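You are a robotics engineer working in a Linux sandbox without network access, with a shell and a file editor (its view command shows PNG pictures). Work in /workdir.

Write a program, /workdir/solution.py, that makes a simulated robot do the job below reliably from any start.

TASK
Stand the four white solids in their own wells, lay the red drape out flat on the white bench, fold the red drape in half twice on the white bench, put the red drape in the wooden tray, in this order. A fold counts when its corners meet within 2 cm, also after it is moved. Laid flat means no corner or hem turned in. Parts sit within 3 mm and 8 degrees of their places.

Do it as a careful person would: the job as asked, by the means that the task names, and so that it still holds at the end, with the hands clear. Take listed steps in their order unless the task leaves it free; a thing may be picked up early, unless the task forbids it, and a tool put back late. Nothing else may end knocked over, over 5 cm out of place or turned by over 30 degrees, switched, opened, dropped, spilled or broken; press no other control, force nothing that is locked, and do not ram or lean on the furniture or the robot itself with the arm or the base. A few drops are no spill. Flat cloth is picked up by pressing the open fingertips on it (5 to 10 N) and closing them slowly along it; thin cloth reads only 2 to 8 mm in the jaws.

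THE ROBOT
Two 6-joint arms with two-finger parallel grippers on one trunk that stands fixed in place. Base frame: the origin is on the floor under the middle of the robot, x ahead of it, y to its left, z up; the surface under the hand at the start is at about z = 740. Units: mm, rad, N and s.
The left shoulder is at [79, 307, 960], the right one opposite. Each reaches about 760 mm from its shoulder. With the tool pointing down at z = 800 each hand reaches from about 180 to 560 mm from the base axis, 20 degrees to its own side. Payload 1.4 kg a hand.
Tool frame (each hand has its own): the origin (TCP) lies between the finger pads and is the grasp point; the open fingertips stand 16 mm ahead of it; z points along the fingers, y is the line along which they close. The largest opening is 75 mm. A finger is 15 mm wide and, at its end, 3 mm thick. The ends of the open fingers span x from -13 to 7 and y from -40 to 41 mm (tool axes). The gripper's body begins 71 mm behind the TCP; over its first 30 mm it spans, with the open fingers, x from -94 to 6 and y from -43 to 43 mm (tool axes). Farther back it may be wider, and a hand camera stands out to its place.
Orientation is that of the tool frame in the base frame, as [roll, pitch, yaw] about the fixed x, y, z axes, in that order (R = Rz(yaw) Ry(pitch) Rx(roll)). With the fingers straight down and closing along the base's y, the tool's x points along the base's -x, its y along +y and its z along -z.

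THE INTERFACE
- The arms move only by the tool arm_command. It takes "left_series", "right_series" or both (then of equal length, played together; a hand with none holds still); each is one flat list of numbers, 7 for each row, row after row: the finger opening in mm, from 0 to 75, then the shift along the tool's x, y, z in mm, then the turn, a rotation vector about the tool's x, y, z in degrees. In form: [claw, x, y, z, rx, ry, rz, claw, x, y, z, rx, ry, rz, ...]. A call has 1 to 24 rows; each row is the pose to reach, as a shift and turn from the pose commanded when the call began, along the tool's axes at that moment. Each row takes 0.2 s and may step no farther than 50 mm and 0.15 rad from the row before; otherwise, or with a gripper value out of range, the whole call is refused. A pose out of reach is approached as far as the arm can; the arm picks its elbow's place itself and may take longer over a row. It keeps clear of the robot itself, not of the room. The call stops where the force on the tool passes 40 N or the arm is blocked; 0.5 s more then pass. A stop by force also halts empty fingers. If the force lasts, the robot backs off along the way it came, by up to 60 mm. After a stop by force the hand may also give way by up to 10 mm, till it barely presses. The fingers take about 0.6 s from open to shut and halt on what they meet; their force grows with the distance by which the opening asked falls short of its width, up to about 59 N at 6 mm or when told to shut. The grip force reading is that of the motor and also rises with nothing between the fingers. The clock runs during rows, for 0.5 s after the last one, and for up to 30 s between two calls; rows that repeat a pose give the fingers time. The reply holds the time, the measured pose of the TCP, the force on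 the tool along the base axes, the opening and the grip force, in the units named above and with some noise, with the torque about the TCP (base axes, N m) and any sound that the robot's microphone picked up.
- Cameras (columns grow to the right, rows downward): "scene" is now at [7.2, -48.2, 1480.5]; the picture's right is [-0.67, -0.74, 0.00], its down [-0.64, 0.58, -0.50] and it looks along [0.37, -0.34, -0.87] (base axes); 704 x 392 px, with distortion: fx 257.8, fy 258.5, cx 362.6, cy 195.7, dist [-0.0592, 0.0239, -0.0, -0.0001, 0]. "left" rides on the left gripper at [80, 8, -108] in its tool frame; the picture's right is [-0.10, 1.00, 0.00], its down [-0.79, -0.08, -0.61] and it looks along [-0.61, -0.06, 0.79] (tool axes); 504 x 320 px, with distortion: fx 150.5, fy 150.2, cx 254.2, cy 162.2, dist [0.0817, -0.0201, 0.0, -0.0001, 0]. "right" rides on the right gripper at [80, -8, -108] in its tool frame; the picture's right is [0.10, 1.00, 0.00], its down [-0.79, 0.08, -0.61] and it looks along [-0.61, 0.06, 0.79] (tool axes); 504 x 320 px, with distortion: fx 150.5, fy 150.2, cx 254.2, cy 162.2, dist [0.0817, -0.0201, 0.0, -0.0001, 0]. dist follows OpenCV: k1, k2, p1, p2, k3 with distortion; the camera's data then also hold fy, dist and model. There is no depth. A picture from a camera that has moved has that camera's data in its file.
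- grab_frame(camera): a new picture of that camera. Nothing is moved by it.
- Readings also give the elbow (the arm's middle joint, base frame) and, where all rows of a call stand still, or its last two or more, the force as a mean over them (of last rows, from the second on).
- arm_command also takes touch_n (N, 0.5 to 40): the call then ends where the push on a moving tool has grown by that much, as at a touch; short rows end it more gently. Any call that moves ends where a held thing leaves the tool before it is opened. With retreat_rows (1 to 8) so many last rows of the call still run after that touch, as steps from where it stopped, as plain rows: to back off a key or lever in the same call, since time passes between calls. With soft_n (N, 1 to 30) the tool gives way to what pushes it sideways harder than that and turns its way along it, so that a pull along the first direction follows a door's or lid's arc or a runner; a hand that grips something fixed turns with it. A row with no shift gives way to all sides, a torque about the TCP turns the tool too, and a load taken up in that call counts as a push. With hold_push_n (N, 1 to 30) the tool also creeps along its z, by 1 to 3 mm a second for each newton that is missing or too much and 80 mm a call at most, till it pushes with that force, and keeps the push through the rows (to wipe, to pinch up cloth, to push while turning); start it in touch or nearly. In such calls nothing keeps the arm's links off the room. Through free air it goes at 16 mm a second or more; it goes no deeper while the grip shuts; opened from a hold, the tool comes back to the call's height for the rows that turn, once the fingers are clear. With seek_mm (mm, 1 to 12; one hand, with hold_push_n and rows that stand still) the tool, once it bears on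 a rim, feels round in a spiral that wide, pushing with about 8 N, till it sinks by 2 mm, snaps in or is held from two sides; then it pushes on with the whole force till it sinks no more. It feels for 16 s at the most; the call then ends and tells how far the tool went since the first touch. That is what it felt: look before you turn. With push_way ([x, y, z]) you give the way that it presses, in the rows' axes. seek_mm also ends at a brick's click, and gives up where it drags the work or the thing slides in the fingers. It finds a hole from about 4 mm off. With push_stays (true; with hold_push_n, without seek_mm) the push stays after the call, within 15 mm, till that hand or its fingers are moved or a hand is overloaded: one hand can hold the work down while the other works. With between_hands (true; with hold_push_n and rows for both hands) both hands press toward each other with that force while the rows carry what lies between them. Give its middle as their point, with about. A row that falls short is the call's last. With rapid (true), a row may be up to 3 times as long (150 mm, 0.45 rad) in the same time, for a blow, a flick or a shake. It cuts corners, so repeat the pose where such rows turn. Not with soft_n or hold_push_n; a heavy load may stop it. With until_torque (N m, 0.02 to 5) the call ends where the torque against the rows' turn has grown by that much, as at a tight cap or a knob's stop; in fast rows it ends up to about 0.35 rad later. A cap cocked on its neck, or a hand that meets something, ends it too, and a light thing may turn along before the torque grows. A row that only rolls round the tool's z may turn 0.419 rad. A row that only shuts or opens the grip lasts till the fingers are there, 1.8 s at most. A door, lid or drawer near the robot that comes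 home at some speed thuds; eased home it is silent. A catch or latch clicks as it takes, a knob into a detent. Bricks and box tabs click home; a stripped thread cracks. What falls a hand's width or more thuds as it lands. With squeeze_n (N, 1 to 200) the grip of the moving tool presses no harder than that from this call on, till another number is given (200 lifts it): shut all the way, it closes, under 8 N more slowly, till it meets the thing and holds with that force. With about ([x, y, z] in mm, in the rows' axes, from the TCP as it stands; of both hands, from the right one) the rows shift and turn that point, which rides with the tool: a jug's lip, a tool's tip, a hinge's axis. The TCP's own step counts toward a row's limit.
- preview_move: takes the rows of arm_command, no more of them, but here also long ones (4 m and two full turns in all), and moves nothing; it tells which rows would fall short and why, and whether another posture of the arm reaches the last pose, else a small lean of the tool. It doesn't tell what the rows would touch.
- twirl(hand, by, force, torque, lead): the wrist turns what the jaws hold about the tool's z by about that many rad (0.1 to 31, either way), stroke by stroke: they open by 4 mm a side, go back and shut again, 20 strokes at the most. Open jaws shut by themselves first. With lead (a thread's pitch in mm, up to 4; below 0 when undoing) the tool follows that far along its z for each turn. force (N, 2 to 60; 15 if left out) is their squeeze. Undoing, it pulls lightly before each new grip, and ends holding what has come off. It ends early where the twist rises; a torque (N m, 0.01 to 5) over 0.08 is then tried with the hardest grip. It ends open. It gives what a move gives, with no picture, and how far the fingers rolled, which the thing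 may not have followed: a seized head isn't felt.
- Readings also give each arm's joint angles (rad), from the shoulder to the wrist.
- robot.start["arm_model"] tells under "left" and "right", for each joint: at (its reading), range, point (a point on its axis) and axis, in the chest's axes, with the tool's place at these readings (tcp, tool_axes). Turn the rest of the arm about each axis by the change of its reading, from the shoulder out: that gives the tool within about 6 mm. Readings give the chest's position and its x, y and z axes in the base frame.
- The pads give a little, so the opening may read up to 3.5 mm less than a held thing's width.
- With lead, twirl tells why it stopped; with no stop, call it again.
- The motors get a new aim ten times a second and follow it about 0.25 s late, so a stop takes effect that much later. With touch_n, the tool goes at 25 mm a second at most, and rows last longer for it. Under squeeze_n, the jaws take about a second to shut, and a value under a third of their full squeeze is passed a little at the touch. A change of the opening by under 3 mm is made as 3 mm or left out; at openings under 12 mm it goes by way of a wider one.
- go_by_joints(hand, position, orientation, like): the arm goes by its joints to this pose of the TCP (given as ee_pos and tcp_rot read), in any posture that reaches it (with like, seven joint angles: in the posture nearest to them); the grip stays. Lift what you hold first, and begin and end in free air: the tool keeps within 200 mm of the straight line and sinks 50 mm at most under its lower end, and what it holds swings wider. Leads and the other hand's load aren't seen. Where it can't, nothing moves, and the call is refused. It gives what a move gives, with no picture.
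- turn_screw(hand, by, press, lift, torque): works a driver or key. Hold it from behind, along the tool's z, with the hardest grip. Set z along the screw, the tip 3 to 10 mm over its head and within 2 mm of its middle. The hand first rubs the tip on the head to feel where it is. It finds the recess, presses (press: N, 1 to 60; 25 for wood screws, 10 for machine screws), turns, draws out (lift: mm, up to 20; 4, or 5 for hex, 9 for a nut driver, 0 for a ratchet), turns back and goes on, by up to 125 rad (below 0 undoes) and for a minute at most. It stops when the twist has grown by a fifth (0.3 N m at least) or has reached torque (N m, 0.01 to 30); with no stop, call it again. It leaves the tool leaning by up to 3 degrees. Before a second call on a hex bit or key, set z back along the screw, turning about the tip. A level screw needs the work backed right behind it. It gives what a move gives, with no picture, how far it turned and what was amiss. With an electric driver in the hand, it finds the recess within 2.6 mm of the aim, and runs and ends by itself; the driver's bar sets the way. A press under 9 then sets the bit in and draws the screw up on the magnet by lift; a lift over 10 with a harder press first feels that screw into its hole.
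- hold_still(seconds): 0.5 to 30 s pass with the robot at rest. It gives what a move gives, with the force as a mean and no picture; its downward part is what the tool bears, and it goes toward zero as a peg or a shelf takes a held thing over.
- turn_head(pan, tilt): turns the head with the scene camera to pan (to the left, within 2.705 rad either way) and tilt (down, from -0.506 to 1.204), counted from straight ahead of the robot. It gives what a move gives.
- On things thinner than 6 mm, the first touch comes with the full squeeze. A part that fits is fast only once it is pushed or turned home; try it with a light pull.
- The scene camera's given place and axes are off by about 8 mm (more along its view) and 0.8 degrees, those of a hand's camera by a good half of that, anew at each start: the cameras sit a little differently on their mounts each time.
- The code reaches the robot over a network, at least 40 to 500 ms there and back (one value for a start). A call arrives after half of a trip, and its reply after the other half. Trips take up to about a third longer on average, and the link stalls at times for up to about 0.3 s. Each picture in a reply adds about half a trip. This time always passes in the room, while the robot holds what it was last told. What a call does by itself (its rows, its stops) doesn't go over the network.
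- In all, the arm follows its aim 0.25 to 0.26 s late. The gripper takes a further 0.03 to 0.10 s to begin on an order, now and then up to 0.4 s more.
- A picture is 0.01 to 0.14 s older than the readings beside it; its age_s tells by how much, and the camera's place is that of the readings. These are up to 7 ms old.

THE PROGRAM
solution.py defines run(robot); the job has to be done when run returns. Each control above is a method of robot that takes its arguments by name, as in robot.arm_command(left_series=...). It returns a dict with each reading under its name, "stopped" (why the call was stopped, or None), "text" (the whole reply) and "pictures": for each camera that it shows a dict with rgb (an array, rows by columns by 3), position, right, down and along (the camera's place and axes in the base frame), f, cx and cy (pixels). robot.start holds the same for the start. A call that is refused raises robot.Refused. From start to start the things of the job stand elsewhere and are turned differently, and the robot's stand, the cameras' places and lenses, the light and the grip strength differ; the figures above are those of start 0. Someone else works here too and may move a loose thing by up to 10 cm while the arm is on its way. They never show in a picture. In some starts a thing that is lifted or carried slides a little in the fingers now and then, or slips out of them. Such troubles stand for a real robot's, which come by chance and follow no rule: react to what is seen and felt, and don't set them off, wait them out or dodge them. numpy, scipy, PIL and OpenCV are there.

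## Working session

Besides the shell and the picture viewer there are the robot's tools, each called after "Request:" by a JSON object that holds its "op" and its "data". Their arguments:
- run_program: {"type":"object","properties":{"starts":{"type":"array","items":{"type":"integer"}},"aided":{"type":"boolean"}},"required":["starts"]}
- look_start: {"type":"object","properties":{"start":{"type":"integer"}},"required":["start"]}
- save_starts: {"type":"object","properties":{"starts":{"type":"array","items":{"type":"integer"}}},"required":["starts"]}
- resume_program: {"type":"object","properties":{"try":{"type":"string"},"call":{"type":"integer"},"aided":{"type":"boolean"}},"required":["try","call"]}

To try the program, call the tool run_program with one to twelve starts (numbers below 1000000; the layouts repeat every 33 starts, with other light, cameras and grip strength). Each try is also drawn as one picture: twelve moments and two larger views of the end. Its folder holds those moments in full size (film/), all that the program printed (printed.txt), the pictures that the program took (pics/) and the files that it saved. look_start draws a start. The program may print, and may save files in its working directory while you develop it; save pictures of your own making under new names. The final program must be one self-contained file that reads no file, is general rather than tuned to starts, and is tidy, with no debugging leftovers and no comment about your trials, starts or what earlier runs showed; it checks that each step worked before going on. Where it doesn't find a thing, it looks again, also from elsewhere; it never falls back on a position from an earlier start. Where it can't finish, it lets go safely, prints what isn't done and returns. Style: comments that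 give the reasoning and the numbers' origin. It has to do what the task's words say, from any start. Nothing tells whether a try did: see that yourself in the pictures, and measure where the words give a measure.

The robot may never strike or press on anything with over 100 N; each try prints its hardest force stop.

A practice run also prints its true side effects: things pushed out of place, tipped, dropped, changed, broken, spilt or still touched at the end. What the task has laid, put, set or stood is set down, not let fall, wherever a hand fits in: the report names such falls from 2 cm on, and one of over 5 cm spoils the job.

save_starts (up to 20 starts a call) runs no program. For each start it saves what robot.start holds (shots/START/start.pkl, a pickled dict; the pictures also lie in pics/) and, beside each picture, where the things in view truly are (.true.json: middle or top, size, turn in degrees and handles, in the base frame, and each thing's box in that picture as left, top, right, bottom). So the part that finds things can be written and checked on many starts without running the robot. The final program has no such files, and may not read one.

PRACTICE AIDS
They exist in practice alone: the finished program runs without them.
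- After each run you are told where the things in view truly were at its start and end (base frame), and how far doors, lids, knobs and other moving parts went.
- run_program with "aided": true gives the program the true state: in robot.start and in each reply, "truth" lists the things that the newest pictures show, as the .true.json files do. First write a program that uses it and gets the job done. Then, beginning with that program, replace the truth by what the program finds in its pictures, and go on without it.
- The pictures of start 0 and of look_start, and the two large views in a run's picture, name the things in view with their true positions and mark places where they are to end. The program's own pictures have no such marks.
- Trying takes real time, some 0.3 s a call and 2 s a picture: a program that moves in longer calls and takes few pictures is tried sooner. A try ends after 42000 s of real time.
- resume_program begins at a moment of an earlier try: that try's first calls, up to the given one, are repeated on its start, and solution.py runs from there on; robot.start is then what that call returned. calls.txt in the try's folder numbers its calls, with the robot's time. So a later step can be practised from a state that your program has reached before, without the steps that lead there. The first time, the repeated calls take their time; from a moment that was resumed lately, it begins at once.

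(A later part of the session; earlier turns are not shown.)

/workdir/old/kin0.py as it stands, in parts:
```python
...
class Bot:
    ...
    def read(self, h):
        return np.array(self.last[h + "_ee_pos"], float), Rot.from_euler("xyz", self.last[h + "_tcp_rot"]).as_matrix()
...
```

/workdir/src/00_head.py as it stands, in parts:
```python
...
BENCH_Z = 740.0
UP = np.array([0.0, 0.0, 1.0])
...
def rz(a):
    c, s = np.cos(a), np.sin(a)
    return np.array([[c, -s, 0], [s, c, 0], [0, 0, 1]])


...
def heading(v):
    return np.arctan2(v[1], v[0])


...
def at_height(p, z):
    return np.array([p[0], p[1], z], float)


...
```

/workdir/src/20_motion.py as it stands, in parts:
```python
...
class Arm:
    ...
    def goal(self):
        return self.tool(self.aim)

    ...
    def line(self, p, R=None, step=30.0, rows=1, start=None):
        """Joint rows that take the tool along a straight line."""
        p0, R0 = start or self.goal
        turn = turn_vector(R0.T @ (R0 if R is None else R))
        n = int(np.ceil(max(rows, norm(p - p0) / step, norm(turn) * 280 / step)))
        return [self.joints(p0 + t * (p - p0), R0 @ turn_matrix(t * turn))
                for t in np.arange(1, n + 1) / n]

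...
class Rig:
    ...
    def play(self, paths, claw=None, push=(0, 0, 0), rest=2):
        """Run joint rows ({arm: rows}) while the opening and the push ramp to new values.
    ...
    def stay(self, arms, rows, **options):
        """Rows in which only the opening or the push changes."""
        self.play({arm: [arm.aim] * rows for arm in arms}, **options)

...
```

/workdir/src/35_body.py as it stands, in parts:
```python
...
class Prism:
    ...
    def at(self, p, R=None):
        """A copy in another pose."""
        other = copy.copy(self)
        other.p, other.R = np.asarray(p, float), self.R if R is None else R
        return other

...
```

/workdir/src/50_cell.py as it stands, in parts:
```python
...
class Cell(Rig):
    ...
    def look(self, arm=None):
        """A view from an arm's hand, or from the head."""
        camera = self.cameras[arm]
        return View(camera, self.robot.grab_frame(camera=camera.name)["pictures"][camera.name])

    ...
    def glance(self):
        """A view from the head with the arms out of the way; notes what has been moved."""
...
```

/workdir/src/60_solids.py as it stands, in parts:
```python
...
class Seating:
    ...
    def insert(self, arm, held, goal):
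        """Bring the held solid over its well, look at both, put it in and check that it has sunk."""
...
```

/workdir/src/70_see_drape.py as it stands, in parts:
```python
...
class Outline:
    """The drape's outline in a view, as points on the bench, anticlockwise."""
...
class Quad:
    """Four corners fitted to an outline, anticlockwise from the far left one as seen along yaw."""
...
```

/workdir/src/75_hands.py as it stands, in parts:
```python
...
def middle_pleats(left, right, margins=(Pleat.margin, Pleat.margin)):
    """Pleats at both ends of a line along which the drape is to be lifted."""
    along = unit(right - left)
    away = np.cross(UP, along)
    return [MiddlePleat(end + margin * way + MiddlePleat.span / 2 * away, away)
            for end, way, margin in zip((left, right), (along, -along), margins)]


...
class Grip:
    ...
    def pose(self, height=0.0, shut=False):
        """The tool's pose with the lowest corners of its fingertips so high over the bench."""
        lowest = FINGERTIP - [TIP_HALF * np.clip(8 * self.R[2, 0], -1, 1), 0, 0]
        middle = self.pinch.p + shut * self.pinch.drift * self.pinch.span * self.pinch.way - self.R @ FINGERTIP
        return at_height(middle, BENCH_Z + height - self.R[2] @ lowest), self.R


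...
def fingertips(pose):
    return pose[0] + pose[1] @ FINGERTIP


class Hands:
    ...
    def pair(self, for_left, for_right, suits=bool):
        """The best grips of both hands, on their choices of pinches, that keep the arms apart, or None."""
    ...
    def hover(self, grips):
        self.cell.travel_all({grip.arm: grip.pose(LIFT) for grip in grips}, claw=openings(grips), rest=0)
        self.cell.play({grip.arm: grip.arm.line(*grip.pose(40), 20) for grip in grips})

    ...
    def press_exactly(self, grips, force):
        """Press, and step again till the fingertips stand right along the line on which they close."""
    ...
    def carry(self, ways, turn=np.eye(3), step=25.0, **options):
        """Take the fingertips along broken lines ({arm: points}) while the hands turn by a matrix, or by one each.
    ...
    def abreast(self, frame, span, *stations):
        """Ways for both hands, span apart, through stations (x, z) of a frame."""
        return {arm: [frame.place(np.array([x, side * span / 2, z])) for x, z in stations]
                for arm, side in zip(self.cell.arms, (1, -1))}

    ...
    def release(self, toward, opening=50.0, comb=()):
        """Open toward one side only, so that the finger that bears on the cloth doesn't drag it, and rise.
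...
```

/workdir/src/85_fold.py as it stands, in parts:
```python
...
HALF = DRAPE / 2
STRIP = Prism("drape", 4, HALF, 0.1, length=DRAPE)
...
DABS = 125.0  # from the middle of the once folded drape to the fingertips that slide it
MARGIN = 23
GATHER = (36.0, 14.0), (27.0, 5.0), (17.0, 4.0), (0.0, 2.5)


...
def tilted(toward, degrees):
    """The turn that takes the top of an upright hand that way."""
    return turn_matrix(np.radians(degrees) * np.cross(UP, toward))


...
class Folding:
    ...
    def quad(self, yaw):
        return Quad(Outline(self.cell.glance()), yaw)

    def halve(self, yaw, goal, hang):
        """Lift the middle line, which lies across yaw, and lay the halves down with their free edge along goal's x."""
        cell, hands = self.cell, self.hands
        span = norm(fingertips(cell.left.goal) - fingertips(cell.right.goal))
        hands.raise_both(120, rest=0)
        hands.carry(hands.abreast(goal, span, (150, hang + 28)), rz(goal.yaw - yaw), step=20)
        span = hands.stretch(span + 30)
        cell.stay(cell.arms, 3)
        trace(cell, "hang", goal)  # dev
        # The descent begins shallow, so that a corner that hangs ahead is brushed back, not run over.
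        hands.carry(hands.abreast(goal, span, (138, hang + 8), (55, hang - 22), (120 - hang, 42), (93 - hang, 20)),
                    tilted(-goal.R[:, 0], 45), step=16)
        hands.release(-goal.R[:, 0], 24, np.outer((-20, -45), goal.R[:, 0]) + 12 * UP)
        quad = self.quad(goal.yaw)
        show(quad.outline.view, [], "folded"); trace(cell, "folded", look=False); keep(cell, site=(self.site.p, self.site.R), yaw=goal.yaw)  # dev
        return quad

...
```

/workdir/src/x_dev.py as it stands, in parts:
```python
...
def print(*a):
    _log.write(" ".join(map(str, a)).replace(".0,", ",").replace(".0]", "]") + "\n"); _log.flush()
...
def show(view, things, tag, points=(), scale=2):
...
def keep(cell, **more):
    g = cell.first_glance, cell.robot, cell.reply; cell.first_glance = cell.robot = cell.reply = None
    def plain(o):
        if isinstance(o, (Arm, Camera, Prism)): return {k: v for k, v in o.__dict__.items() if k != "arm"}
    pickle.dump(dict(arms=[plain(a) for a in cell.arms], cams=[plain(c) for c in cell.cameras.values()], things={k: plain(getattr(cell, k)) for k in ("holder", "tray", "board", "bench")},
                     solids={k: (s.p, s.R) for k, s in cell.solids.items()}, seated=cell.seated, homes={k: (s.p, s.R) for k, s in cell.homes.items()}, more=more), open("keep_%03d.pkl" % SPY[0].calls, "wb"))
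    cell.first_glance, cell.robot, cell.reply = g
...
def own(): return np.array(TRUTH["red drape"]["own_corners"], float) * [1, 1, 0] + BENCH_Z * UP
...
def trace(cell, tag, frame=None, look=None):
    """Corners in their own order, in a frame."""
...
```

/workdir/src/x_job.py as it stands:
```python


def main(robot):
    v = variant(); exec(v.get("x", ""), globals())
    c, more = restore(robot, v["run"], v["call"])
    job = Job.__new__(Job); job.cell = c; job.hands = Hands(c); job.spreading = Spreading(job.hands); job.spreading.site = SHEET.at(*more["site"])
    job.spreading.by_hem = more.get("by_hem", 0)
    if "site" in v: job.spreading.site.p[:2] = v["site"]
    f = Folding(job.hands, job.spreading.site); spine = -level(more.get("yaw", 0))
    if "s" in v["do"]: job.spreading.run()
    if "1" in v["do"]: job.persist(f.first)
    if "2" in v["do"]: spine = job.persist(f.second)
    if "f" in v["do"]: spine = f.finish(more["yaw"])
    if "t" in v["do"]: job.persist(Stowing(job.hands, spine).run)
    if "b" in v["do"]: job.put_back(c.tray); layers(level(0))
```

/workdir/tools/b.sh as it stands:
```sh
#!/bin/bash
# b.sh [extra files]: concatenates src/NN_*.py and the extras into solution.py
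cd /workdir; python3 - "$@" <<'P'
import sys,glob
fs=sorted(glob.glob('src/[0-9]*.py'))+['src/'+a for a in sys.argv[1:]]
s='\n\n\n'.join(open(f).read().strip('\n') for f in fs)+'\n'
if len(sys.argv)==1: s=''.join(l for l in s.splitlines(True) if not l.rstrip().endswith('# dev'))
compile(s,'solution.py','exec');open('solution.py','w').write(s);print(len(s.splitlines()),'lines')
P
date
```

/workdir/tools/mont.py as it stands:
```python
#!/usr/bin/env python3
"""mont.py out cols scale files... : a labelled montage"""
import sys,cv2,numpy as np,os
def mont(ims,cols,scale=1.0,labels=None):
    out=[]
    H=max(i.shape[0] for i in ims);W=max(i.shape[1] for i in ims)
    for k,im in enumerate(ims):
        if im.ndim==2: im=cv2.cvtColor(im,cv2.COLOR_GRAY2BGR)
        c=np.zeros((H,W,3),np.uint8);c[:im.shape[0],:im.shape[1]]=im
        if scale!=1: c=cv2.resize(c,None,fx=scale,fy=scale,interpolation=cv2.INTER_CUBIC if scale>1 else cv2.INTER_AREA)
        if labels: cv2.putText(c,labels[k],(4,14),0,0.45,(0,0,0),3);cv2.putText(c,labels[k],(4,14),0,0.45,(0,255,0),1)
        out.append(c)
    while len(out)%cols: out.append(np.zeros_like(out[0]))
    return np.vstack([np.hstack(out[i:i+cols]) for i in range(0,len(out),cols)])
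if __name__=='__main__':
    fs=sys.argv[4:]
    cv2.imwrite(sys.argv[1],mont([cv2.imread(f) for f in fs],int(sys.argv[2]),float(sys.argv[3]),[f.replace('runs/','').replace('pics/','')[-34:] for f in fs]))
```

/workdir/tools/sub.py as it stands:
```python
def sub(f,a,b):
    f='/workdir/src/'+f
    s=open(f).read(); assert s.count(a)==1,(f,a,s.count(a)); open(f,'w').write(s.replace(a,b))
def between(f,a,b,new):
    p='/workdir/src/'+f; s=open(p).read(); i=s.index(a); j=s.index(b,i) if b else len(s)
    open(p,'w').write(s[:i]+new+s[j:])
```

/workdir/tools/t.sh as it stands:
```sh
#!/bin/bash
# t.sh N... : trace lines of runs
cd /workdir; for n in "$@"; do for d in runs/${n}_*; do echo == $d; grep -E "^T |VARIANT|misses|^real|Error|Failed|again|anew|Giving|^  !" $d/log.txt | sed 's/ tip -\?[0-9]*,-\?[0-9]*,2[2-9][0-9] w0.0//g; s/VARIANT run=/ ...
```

View /workdir/v/a.png

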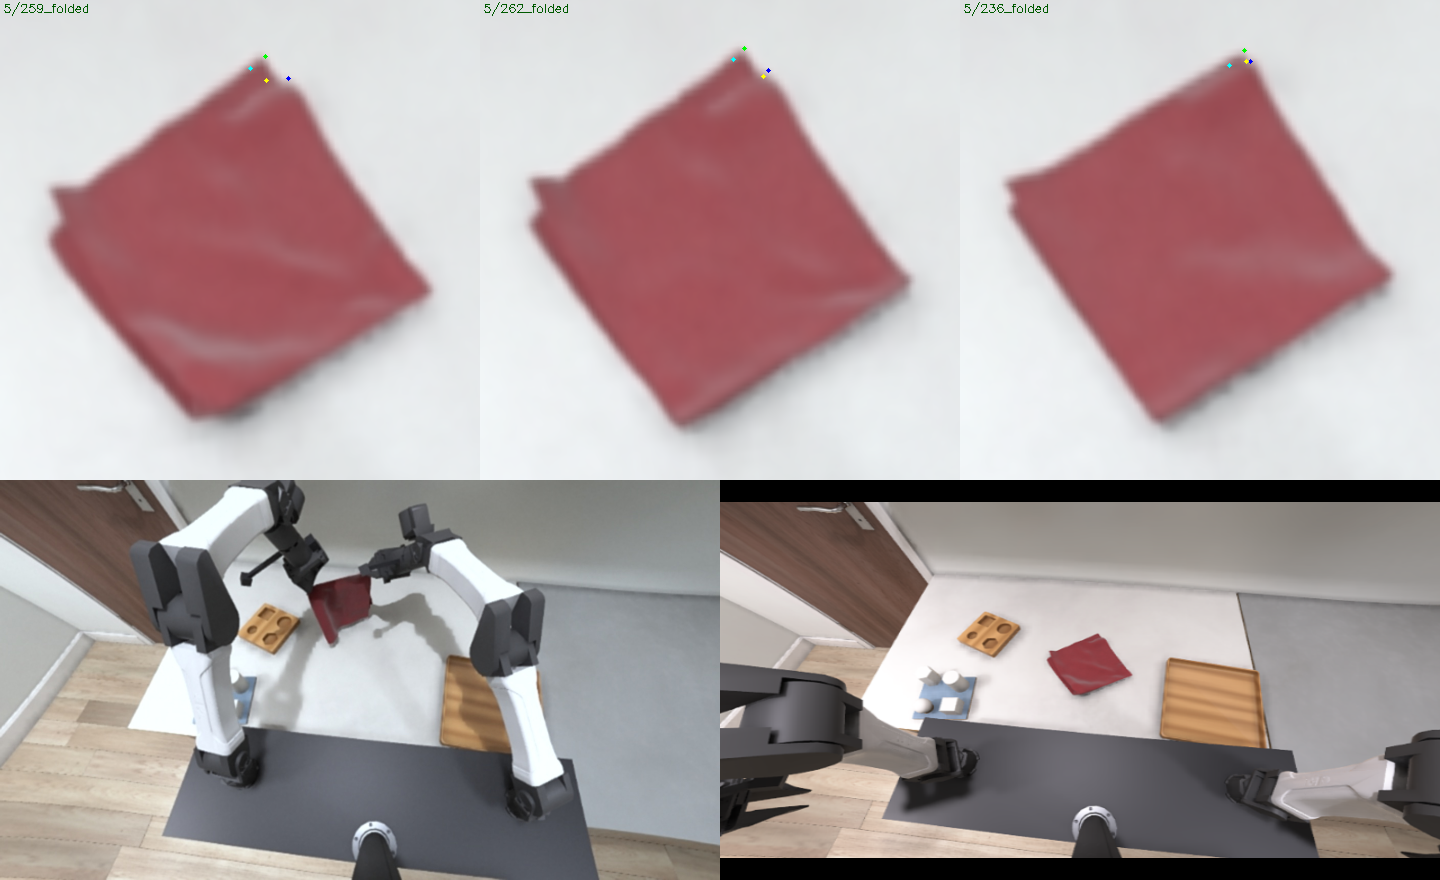

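```bash
cd /workdir; python3 - <<'P'
import sys; sys.path.insert(0,'tools')
from sub import *
between('85_fold.py','        trace(cell, "hang", goal)  # dev','        quad = self.quad(goal.yaw)\n        show(','''        trace(cell, "hang", goal); keep(cell, site=(self.site.p, self.site.R), yaw=goal.yaw, goal=(goal.p, goal.R), span=span, hands=[(hands.bearing[a], hands.tilt[a]) for a in cell.arms])  # dev
        return self.lay(goal, span, hang)

    def lay(self, goal, span, hang):
        cell, hands = self.cell, self.hands
        # The descent begins shallow, so that a corner that hangs ahead is brushed back, not run over.
        for stations, tilt in LAY:
            hands.carry(hands.abreast(goal, span, *stations), tilted(-goal.R[:, 0], tilt), step=16)
            if len(LAY) > 1: trace(cell, "lay", goal, cell.right)  # dev
        hands.release(-goal.R[:, 0], 24, np.outer((-20, -45), goal.R[:, 0]) + 12 * UP)
''')
sub('85_fold.py','MARGIN = 23\n','MARGIN = 23\nLAY = [([(138, 186), (55, 156), (-58, 42), (-85, 20)], 45)]\n')
sub('85_fold.py','trace(cell, "folded", look=False)','trace(cell, "folded", goal, False)')
sub('x_job.py','''    if "t" in v''','''    if "l" in v["do"]:
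        for a, (b, t) in zip(c.arms, more["hands"]): job.hands.bearing[a], job.hands.tilt[a], job.hands.held[a] = b, t, None
        f.lay(STRIP.at(*more["goal"]), more["span"], HALF - 22)
    if "t" in v''')
P
tools/b.sh x_dev.py x_job.py
cat > /tmp/variants <<'E'
run="107_start5",call=226,do="f",x="LAY=[([(138,186)],3),([(96,171)],7),([(55,156)],7),([(17,118)],8),([(-20,80)],8),([(-58,42)],8),([(-85,20)],4)]"
E
```

```text
3075 lines
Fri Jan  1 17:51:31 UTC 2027
```

Request:
{"op": "resume_program", "data": {"try": "107_start5", "call": 226, "aided": true}}

```text
start 5: the program ran to its end; ended at 505 s after 46 calls; force stops 0; side effects: drape tray was pushed out of place; picture: runs/114_start5/film.png
truly, at the start (base frame, mm): wooden holder middle [525.0, 409.0, 752.0], turned 157.0 degrees; white cube middle [226.0, 429.0, 770.0], turned -84.0 degrees; white cylinder middle [306.0, 437.0, 783.0], turned -84.0 degrees; white six-sided prism middle [318.0, 531.0, 779.0], turned -72.0 degrees; white ball middle [217.0, 512.0, 774.0], turned -84.0 degrees; red drape middle [380.0, 161.0, 762.0], its own corners [[400.0, 188.0, 740.0], [295.0, 250.0, 741.0], [379.0, 95.0, 741.0], [499.0, 101.0, 743.0]], 23% lying open; white bench top [496.0, 140.0, 740.0], turned 90.0 degrees; drape tray top [319.0, -105.0, 745.0], turned -96.0 degrees; wooden tray middle [319.0, -105.0, 754.0], turned -96.0 degrees; parts board middle [261.0, 475.0, 747.0], turned -84.0 degrees
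truly, at the end (base frame, mm): wooden holder middle [525.0, 409.0, 752.0], turned 157.0 degrees; white cube middle [226.0, 429.0, 770.0], turned -84.0 degrees; white cylinder middle [306.0, 437.0, 783.0], turned -84.0 degrees; white six-sided prism middle [318.0, 531.0, 779.0], turned -72.0 degrees; white ball middle [217.0, 512.0, 774.0], turned -84.0 degrees; red drape middle [431.0, 60.0, 744.0], its own corners [[567.0, 40.0, 741.0], [563.0, 43.0, 742.0], [546.0, 18.0, 741.0], [558.0, 51.0, 741.0]], 27% lying open; white bench top [496.0, 140.0, 740.0], turned 90.0 degrees; drape tray top [320.0, -306.0, 745.0], turned -95.0 degrees; parts board middle [261.0, 475.0, 747.0], turned -84.0 degrees
```

```bash
cd /workdir; tools/t.sh 114; grep lack runs/114*/log.txt; ls runs/114*/keep*; python3 tools/mont.py v/a.png 3 0.5 $(ls runs/114_start5/dbg_*_lay.jpg | sed -n '1p;2p;3p;4p;5p;7p')
```

```text
== runs/114_start5
"107_start5",call=226,do="f",x="LAY=[([(138,186)],3),([(96,171)],7),([(55,156)],7),([(17,118)],8),([(-20,80)],8),([(-58,42)],8),([(-85,20)],4)]"
T before x 201,196,-194,-194 y -96,-97,-100,-97 z 1,1,2,1 top 10 
   misses [5.6 5.2]
   misses [0.2 0.8]
T shut x 173,169,-157,-171 y -107,-106,-110,-98 z 1,2,2,1 top 25 tip 1,83,1 w3.4 tip 1,-69,2 w2.2 
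T hang x 149,150,136,137 y -110,-105,-116,-98 z 17,27,33,14 top 214 tip 159,80,197 w2.8 tip 148,-81,199 w2.2 WORST 26
T lay x 143,144,112,142 y -105,-99,-107,-95 z 1,1,8,1 top 197 tip 145,77,180 w2.8 tip 135,-78,175 w2.2 WORST 34
T lay x 136,142,97,134 y -113,-107,-119,-98 z 2,1,6,1 top 187 tip 102,75,170 w2.8 tip 98,-81,172 w2.2 WORST 47
T lay x 117,124,81,118 y -108,-103,-115,-94 z 1,1,1,1 top 174 tip 58,75,158 w2.8 tip 53,-80,151 w2.2 WORST 44
T lay x 117,123,81,116 y -109,-104,-116,-94 z 1,1,1,1 top 135 tip 16,77,120 w2.8 tip 15,-81,116 w2.2 WORST 44
T lay x 114,119,78,113 y -110,-105,-116,-95 z 1,1,1,1 top 98 tip -25,79,83 w2.8 tip -23,-80,77 w2.2 WORST 42
T lay x 101,103,70,101 y -111,-105,-117,-97 z 1,1,1,1 top 62 tip -65,75,48 w2.8 tip -64,-79,39 w2.2 WORST 36
T lay x 92,90,62,90 y -109,-104,-115,-95 z 1,2,1,1 top 39 tip -93,75,27 w2.8 tip -84,-81,19 w2.2 WORST 35
T folded x 92,90,62,90 y -109,-104,-115,-95 z 1,2,1,1 top 19 WORST 35
real 190
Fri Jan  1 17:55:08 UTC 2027
   lack 0.00 [  0.   0.   0.  23. -35. -11.]
   lack 0.00 [  0.   0.   0.  23. -36. -11.]
   lack 0.00 [  0.   0.   0.  20. -31.  -8.]
runs/114_start5/keep_253.pkl
runs/114_start5/keep_272.pkl
```

View /workdir/v/a.png

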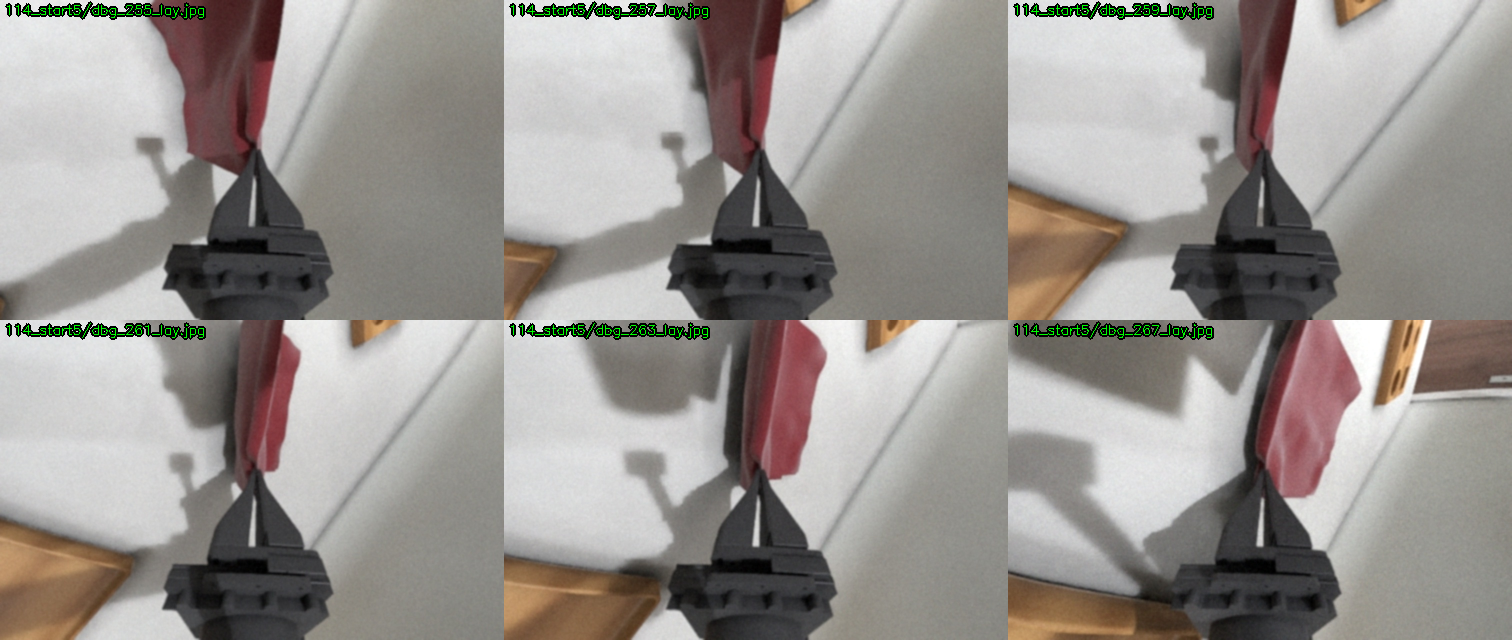

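```bash
cd /workdir
cat > /tmp/exp.py <<'E'
quad = Quad(Outline(c.glance()), more["yaw"])
way = middle_pleats(*quad.middles[::2])[0].way
f = STRIP.at(at_height(quad.p, BENCH_Z), rz(heading(way)))
began = False
def xs(): 
    c.look(R); return ((own() - f.p) @ f.R)[:, 0]
def fmt(x): return ",".join("%d" % round(k) for k in x)
for d in v["ds"]:
    grips = h.pair(*zip(middle_pleats(*(quad.middles[::2] + d * way), (16, v["inset"]))))
    gl, gr = grips
    if not began: h.hover(grips)
    else: c.play({g.arm: g.arm.line(*g.pose(35), 25) for g in grips}, rest=0)
    began = True
    h.press_exactly(grips, 13)
    x0 = xs(); out = []
    c.stay(c.arms, 3, push=-13 * UP, claw=36., rest=0)
    c.stay(c.arms, 3, push=-5 * UP, claw=v["w"], rest=1)
    c.play({g.arm: g.arm.line(g.arm.goal[0] + v["up"] * UP, rows=2) for g in grips}, rest=2)
    out.append("part %s z%.1f" % (fmt(xs() - x0), fingertips(R.pose)[2] - 740))
    c.stay(c.arms, 2, claw=0., rest=2)
    out.append("shut %s z%.1f w%.1f" % (fmt(xs() - x0), fingertips(R.pose)[2] - 740, R.width))
    c.play({g.arm: g.arm.line(*g.pose(50), 12) for g in grips})
    out.append("lift %s w%.1f" % (fmt(xs() - x0), R.width))
    print("T", d, " | ".join(out))
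    if d == v["ds"][-1]: break
    c.play({g.arm: g.arm.line(*g.pose(0), 12) for g in grips}, push=-5 * UP)
    c.stay(c.arms, 6, push=-5 * UP, claw=60.0, rest=1)
    c.play({g.arm: g.arm.line(*g.pose(35), 15) for g in grips}, rest=0)
E
cat > src/x_both.py <<'E'
E
rm src/x_both.py
python3 - <<'P'
import sys; sys.path.insert(0,'tools')
from sub import *
sub('x_job.py','''    if "s" in v["do"]''','''    if "e" in v["do"]: h = job.hands; L, R = c.arms; exec(open("/tmp/exp.py").read(), {**globals(), **locals()})
    if "s" in v["do"]''')
P
tools/b.sh x_dev.py x_job.py
cat > /tmp/variants <<'E'
run="107_start5",call=226,do="e",inset=23,ds=[2,-48,-98],w=20.,up=1.5
run="114_start5",call=253,do="l",x="LAY=[([(138,192),(40,168),(-130,42),(-160,20)],45)]"
run="114_start5",call=253,do="l",x="LAY=[([(138,192),(60,180),(0,152),(-75,60),(-100,20)],45)]"
E
```

```text
3076 lines
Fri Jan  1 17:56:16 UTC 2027
```

Request:
{"op": "resume_program", "data": {"try": "107_start5", "call": 226, "aided": true}}

```text
start 5: the program ran to its end; ended at 532 s after 59 calls; force stops 1, the hardest at 40 N; side effects: drape tray was pushed out of place; drape is still touched; picture: runs/115_start5/film.png
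truly, at the start (base frame, mm): wooden holder middle [525.0, 409.0, 752.0], turned 157.0 degrees; white cube middle [226.0, 429.0, 770.0], turned -84.0 degrees; white cylinder middle [306.0, 437.0, 783.0], turned -84.0 degrees; white six-sided prism middle [318.0, 531.0, 779.0], turned -72.0 degrees; white ball middle [217.0, 512.0, 774.0], turned -84.0 degrees; red drape middle [380.0, 161.0, 762.0], its own corners [[400.0, 188.0, 740.0], [295.0, 250.0, 741.0], [379.0, 95.0, 741.0], [499.0, 101.0, 743.0]], 23% lying open; white bench top [496.0, 140.0, 740.0], turned 90.0 degrees; drape tray top [319.0, -105.0, 745.0], turned -96.0 degrees; wooden tray middle [319.0, -105.0, 754.0], turned -96.0 degrees; parts board middle [261.0, 475.0, 747.0], turned -84.0 degrees
truly, at the end (base frame, mm): wooden holder middle [525.0, 409.0, 752.0], turned 157.0 degrees; white cube middle [226.0, 429.0, 770.0], turned -84.0 degrees; white cylinder middle [306.0, 437.0, 783.0], turned -84.0 degrees; red drape middle [434.0, 58.0, 745.0], its own corners [[607.0, 11.0, 742.0], [610.0, 19.0, 741.0], [377.0, -80.0, 742.0], [369.0, -77.0, 742.0]], 38% lying open; white bench top [496.0, 140.0, 740.0], turned 90.0 degrees; drape tray top [320.0, -306.0, 745.0], turned -95.0 degrees; wooden tray middle [320.0, -306.0, 754.0], turned -95.0 degrees; parts board middle [261.0, 475.0, 747.0], turned -84.0 degrees
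```

Request:
{"op": "resume_program", "data": {"try": "114_start5", "call": 253, "aided": true}}

```text
start 5: the program ran to its end; ended at 499 s after 6 calls; force stops 0; side effects: drape tray was pushed out of place; picture: runs/116_start5/film.png
truly, at the start (base frame, mm): wooden holder middle [525.0, 409.0, 752.0], turned 157.0 degrees; white cube middle [226.0, 429.0, 770.0], turned -84.0 degrees; white cylinder middle [306.0, 437.0, 783.0], turned -84.0 degrees; white six-sided prism middle [318.0, 531.0, 779.0], turned -72.0 degrees; white ball middle [217.0, 512.0, 774.0], turned -84.0 degrees; red drape middle [380.0, 161.0, 762.0], its own corners [[400.0, 188.0, 740.0], [295.0, 250.0, 741.0], [379.0, 95.0, 741.0], [499.0, 101.0, 743.0]], 23% lying open; white bench top [496.0, 140.0, 740.0], turned 90.0 degrees; drape tray top [319.0, -105.0, 745.0], turned -96.0 degrees; wooden tray middle [319.0, -105.0, 754.0], turned -96.0 degrees; parts board middle [261.0, 475.0, 747.0], turned -84.0 degrees
truly, at the end (base frame, mm): wooden holder middle [525.0, 409.0, 752.0], turned 157.0 degrees; white cube middle [226.0, 429.0, 770.0], turned -84.0 degrees; white cylinder middle [306.0, 437.0, 783.0], turned -84.0 degrees; white six-sided prism middle [318.0, 531.0, 779.0], turned -72.0 degrees; white ball middle [217.0, 512.0, 774.0], turned -84.0 degrees; red drape middle [368.0, 14.0, 744.0], its own corners [[504.0, -2.0, 741.0], [498.0, -1.0, 742.0], [482.0, -36.0, 741.0], [498.0, 6.0, 741.0]], 27% lying open; white bench top [496.0, 140.0, 740.0], turned 90.0 degrees; drape tray top [320.0, -306.0, 745.0], turned -95.0 degrees; parts board middle [261.0, 475.0, 747.0], turned -84.0 degrees
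```

Request:
{"op": "resume_program", "data": {"try": "114_start5", "call": 253, "aided": true}}

```text
start 5: the program ran to its end; ended at 498 s after 6 calls; force stops 0; side effects: drape tray was pushed out of place; picture: runs/117_start5/film.png
truly, at the start (base frame, mm): wooden holder middle [525.0, 409.0, 752.0], turned 157.0 degrees; white cube middle [226.0, 429.0, 770.0], turned -84.0 degrees; white cylinder middle [306.0, 437.0, 783.0], turned -84.0 degrees; white six-sided prism middle [318.0, 531.0, 779.0], turned -72.0 degrees; white ball middle [217.0, 512.0, 774.0], turned -84.0 degrees; red drape middle [380.0, 161.0, 762.0], its own corners [[400.0, 188.0, 740.0], [295.0, 250.0, 741.0], [379.0, 95.0, 741.0], [499.0, 101.0, 743.0]], 23% lying open; white bench top [496.0, 140.0, 740.0], turned 90.0 degrees; drape tray top [319.0, -105.0, 745.0], turned -96.0 degrees; wooden tray middle [319.0, -105.0, 754.0], turned -96.0 degrees; parts board middle [261.0, 475.0, 747.0], turned -84.0 degrees
truly, at the end (base frame, mm): wooden holder middle [525.0, 409.0, 752.0], turned 157.0 degrees; white cube middle [226.0, 429.0, 770.0], turned -84.0 degrees; white cylinder middle [306.0, 437.0, 783.0], turned -84.0 degrees; white six-sided prism middle [318.0, 531.0, 779.0], turned -72.0 degrees; white ball middle [217.0, 512.0, 774.0], turned -84.0 degrees; red drape middle [414.0, 47.0, 744.0], its own corners [[550.0, 26.0, 741.0], [546.0, 29.0, 742.0], [527.0, -4.0, 741.0], [542.0, 34.0, 741.0]], 27% lying open; white bench top [496.0, 140.0, 740.0], turned 90.0 degrees; drape tray top [320.0, -306.0, 745.0], turned -95.0 degrees; parts board middle [261.0, 475.0, 747.0], turned -84.0 degrees
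```

```bash
cd /workdir; tools/t.sh 115 116 117 | grep -v misses; grep lack runs/11[67]*/log.txt
```

```text
== runs/115_start5
"107_start5",call=226,do="e",inset=23,ds=[2,-48,-98],w=20.,up=1.5
T 2 part -15,-15,17,16 z3.3 | shut -18,-17,17,17 z4.9 w2.5 | lift -32,-31,38,37 w2.5
T -48 part -16,-10,11,13 z3.2 | shut -16,-10,21,21 z4.6 w3.1 | lift -31,-25,44,43 w3.1
  ! stopped in row 4 (left hand): the force on the tool passed its limit at 40 N (the readings are from after the stop); the commanded pose is now the mea [49.6]
real 269
== runs/116_start5
"114_start5",call=253,do="l",x="LAY=[([(138,192),(40,168),(-130,42),(-160,20)],45)]"
T folded x 16,12,-21,16 y -108,-104,-124,-98 z 1,2,1,1 top 33 WORST 44
real 174
== runs/117_start5
"114_start5",call=253,do="l",x="LAY=[([(138,192),(60,180),(0,152),(-75,60),(-100,20)],45)]"
T folded x 70,68,34,68 y -111,-106,-123,-100 z 1,2,1,1 top 31 WORST 40
real 46
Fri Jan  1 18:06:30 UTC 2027
runs/116_start5/log.txt:   lack 0.01 [ -8.  46.  -7. -17.  -6.  12.]
runs/116_start5/log.txt:   lack 0.01 [ -8.  53.   1. -14.  -2.   5.]
runs/116_start5/log.txt:   lack 0.07 [-40.  43.  41.  -1.   1.   0.]
```

```bash
cd /workdir && wc -l src/* && cat src/85_fold.py && cat /tmp/exp.py
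```

```text
    79 src/00_head.py
   124 src/10_kin.py
   311 src/20_motion.py
   150 src/30_view.py
   189 src/35_body.py
   117 src/40_calib.py
   164 src/45_find_solids.py
   288 src/50_cell.py
   314 src/60_solids.py
    86 src/65_room.py
   153 src/70_see_drape.py
   460 src/75_hands.py
   184 src/80_spread.py
   133 src/85_fold.py
   105 src/88_stow.py
    79 src/90_job.py
    89 src/x_dev.py
     8 src/x_drape.py
     7 src/x_full.py
    19 src/x_job.py
     6 src/x_run.py
  3065 total
# --------------------------------------------------------- folding the drape

HALF = DRAPE / 2
STRIP = Prism("drape", 4, HALF, 0.1, length=DRAPE)
TURNED_STRIP = Prism("drape", 4, DRAPE, 0.1, length=HALF)
DABS = 125.0  # from the middle of the once folded drape to the fingertips that slide it
MARGIN = 23
LAY = [([(138, 186), (55, 156), (-58, 42), (-85, 20)], 45)]
GATHER = (36.0, 14.0), (27.0, 5.0), (17.0, 4.0), (0.0, 2.5)


def crowding(cell, sheet, tray):
    """A cost for the room that a sheet lacks."""
    corners = sheet.place(sheet.corners)
    lacks = [ROOM - room_round(sheet, [cell.holder]), ROOM / 2 - room_round(sheet, [cell.board]),
             ROOM - room_round(sheet, [tray]), ROOM - cell.edge_gap(corners).min(), 205 - corners[:, 0].min()]
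    return np.square(np.maximum(lacks, 0) / 8).sum()


def tilted(toward, degrees):
    """The turn that takes the top of an upright hand that way."""
    return turn_matrix(np.radians(degrees) * np.cross(UP, toward))


def side_middles(sheet):
    return sheet.p + np.outer((1, -1), sheet.depths[0] * sheet.R[:, 1])


class Folding:
    """The third step: two folds.

    Each time, both hands lift the middle line. The halves fall together by their weight, and
    are drawn onto the bench as one. The corners are never pinched, so they stay flat.
    """

    def __init__(self, hands, site):
        self.cell, self.hands, self.site = hands.cell, hands, site

    def quad(self, yaw):
        return Quad(Outline(self.cell.glance()), yaw)

    def halve(self, yaw, goal, hang):
        """Lift the middle line, which lies across yaw, and lay the halves down with their free edge along goal's x."""
        cell, hands = self.cell, self.hands
        span = norm(fingertips(cell.left.goal) - fingertips(cell.right.goal))
        hands.raise_both(120, rest=0)
        hands.carry(hands.abreast(goal, span, (150, hang + 28)), rz(goal.yaw - yaw), step=20)
        span = hands.stretch(span + 30)
        cell.stay(cell.arms, 3)
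        trace(cell, "hang", goal); keep(cell, site=(self.site.p, self.site.R), yaw=goal.yaw, goal=(goal.p, goal.R), span=span, hands=[(hands.bearing[a], hands.tilt[a]) for a in cell.arms])  # dev
        return self.lay(goal, span, hang)

    def lay(self, goal, span, hang):
        cell, hands = self.cell, self.hands
        # The descent begins shallow, so that a corner that hangs ahead is brushed back, not run over.
        for stations, tilt in LAY:
            hands.carry(hands.abreast(goal, span, *stations), tilted(-goal.R[:, 0], tilt), step=16)
            if len(LAY) > 1: trace(cell, "lay", goal, cell.right)  # dev
        hands.release(-goal.R[:, 0], 24, np.outer((-20, -45), goal.R[:, 0]) + 12 * UP)
        quad = self.quad(goal.yaw)
        show(quad.outline.view, [], "folded"); trace(cell, "folded", goal, False); keep(cell, site=(self.site.p, self.site.R), yaw=goal.yaw)  # dev
        return quad

    def first(self):
        cell, quad = self.cell, self.quad(self.site.yaw)
        strips = [STRIP.at([x, self.site.p[1] + y, BENCH_Z], self.site.R)
                  for x, y in itertools.product(range(410, 451, 10), range(-100, 101, 10))]
        goal = min(strips, key=lambda strip: (
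            crowding(cell, strip, cell.tray) + (strip.p[1] / 200) ** 2 + (strip.p[0] - 420) ** 2 / 900))
        self.halve(self.gather(quad, Pleat.margin), goal, HALF - 22)

    def turned_places(self, quad):
        """Where both hands get at the middle of the once folded drape side by side, the best first."""
        def cost(sheet):
            halfway = sheet.at((sheet.p + quad.p) / 2, rz((sheet.yaw + heading(quad.out[0])) / 2))
            return (sum(crowding(self.cell, place, self.cell.tray) for place in (sheet, halfway))
                    + np.square([norm(sheet.p - quad.p) / 80, (sheet.yaw - 0.5) / 0.25, max(0, sheet.p[1] - 40) / 70]).sum())

        places = [TURNED_STRIP.at([x, quad.p[1] + y, BENCH_Z], rz(np.radians(yaw))) for x, y, yaw in itertools.product(
            range(380, 461, 20), range(-120, 121, 20), range(0, 46, 5))]
        for sheet in sorted(places, key=cost)[:200]:
            # It comes to lie a little off its aim.
            if all(self.hands.pair(*zip(middle_pleats(*side_middles(sheet.at(sheet.p + shift, rz(sheet.yaw + 0.1))))))
                   for shift in ([12, -12, 0], [12, 12, 0])):
                yield sheet

    def turn(self, quad, goal):
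        """Press on both ends of the once folded drape and slide it round to goal."""
        cell, hands, yaw = self.cell, self.hands, heading(quad.middles[0] - quad.middles[2])
        grips = hands.pair(*([Dab(quad.p + side * DABS * level(yaw), level(way)) for way in np.arange(4) * np.pi / 4]
                             for side in (1, -1)))
        if not grips:
            raise Failed("the hands cannot both reach the folded drape")
        hands.approach(grips, quad.outline)
        hands.press(grips, 3)
        # The hands part a little, lest they push up a ridge.
        hands.carry({arm: [at_height(quad.p + t * (goal.p - quad.p), BENCH_Z + 2)
                           + side * (DABS + 4 * t) * level(yaw + t * (goal.yaw - yaw)) for t in np.linspace(0, 1, 9)[1:]]
                     for arm, side in zip(cell.arms, (1, -1))}, rz(goal.yaw - yaw), step=12, push=-2 * UP)
        hands.raise_both(LIFT)

    def second(self):
        quad = self.quad(self.site.yaw)
        goal = next(self.turned_places(quad), None)
        if not goal:
            raise Failed("there is no room for the second fold")
        print("   turned", goal.p[:2], round(np.degrees(goal.yaw)))  # dev
        self.turn(quad, goal)
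        keep(self.cell, site=(self.site.p, self.site.R), yaw=goal.yaw)  # dev
        return self.finish(goal.yaw)

    def gather(self, quad, margin):
        """Pleat the middle line of a quad; gives the yaw across it."""
        cell, hands = self.cell, self.hands
        grips = hands.pair(*zip(middle_pleats(*quad.middles[::2], (Pleat.margin, margin))))
        if not grips:
            raise Failed("the middle of the drape is out of reach")
        way = grips[0].pinch.way
        trace(cell, "before", STRIP.at(at_height(quad.p, BENCH_Z), rz(heading(way))), False)  # dev
        hands.approach(grips, quad.outline)
        hands.press_exactly(grips, GATHER[0][1])
        for opening, force in GATHER:
            cell.stay(cell.arms, 3, push=-force * UP, claw=opening, rest=1)
        trace(cell, "shut", look=cell.right)  # dev
        hands.held = {grip.arm: grip for grip in grips}
        cell.play({grip.arm: grip.arm.line(*grip.pose(15), 7) for grip in grips})
        return heading(way)

    def finish(self, yaw):
        quad = self.quad(yaw)
        yaw = max(yaw, 0.6)  # the new fold is to face the tray as far as the arms allow
        self.halve(self.gather(quad, MARGIN), STRIP.at(at_height(quad.p + 15 * level(yaw), BENCH_Z), rz(yaw)), HALF - 22)
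        return -level(yaw)
quad = Quad(Outline(c.glance()), more["yaw"])
way = middle_pleats(*quad.middles[::2])[0].way
f = STRIP.at(at_height(quad.p, BENCH_Z), rz(heading(way)))
began = False
def xs(): 
    c.look(R); return ((own() - f.p) @ f.R)[:, 0]
def fmt(x): return ",".join("%d" % round(k) for k in x)
for d in v["ds"]:
    grips = h.pair(*zip(middle_pleats(*(quad.middles[::2] + d * way), (16, v["inset"]))))
    gl, gr = grips
    if not began: h.hover(grips)
    else: c.play({g.arm: g.arm.line(*g.pose(35), 25) for g in grips}, rest=0)
    began = True
    h.press_exactly(grips, 13)
    x0 = xs(); out = []
    c.stay(c.arms, 3, push=-13 * UP, claw=36., rest=0)
    c.stay(c.arms, 3, push=-5 * UP, claw=v["w"], rest=1)
    c.play({g.arm: g.arm.line(g.arm.goal[0] + v["up"] * UP, rows=2) for g in grips}, rest=2)
    out.append("part %s z%.1f" % (fmt(xs() - x0), fingertips(R.pose)[2] - 740))
    c.stay(c.arms, 2, claw=0., rest=2)
    out.append("shut %s z%.1f w%.1f" % (fmt(xs() - x0), fingertips(R.pose)[2] - 740, R.width))
    c.play({g.arm: g.arm.line(*g.pose(50), 12) for g in grips})
    out.append("lift %s w%.1f" % (fmt(xs() - x0), R.width))
    print("T", d, " | ".join(out))
    if d == v["ds"][-1]: break
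    c.play({g.arm: g.arm.line(*g.pose(0), 12) for g in grips}, push=-5 * UP)
    c.stay(c.arms, 6, push=-5 * UP, claw=60.0, rest=1)
    c.play({g.arm: g.arm.line(*g.pose(35), 15) for g in grips}, rest=0)
```

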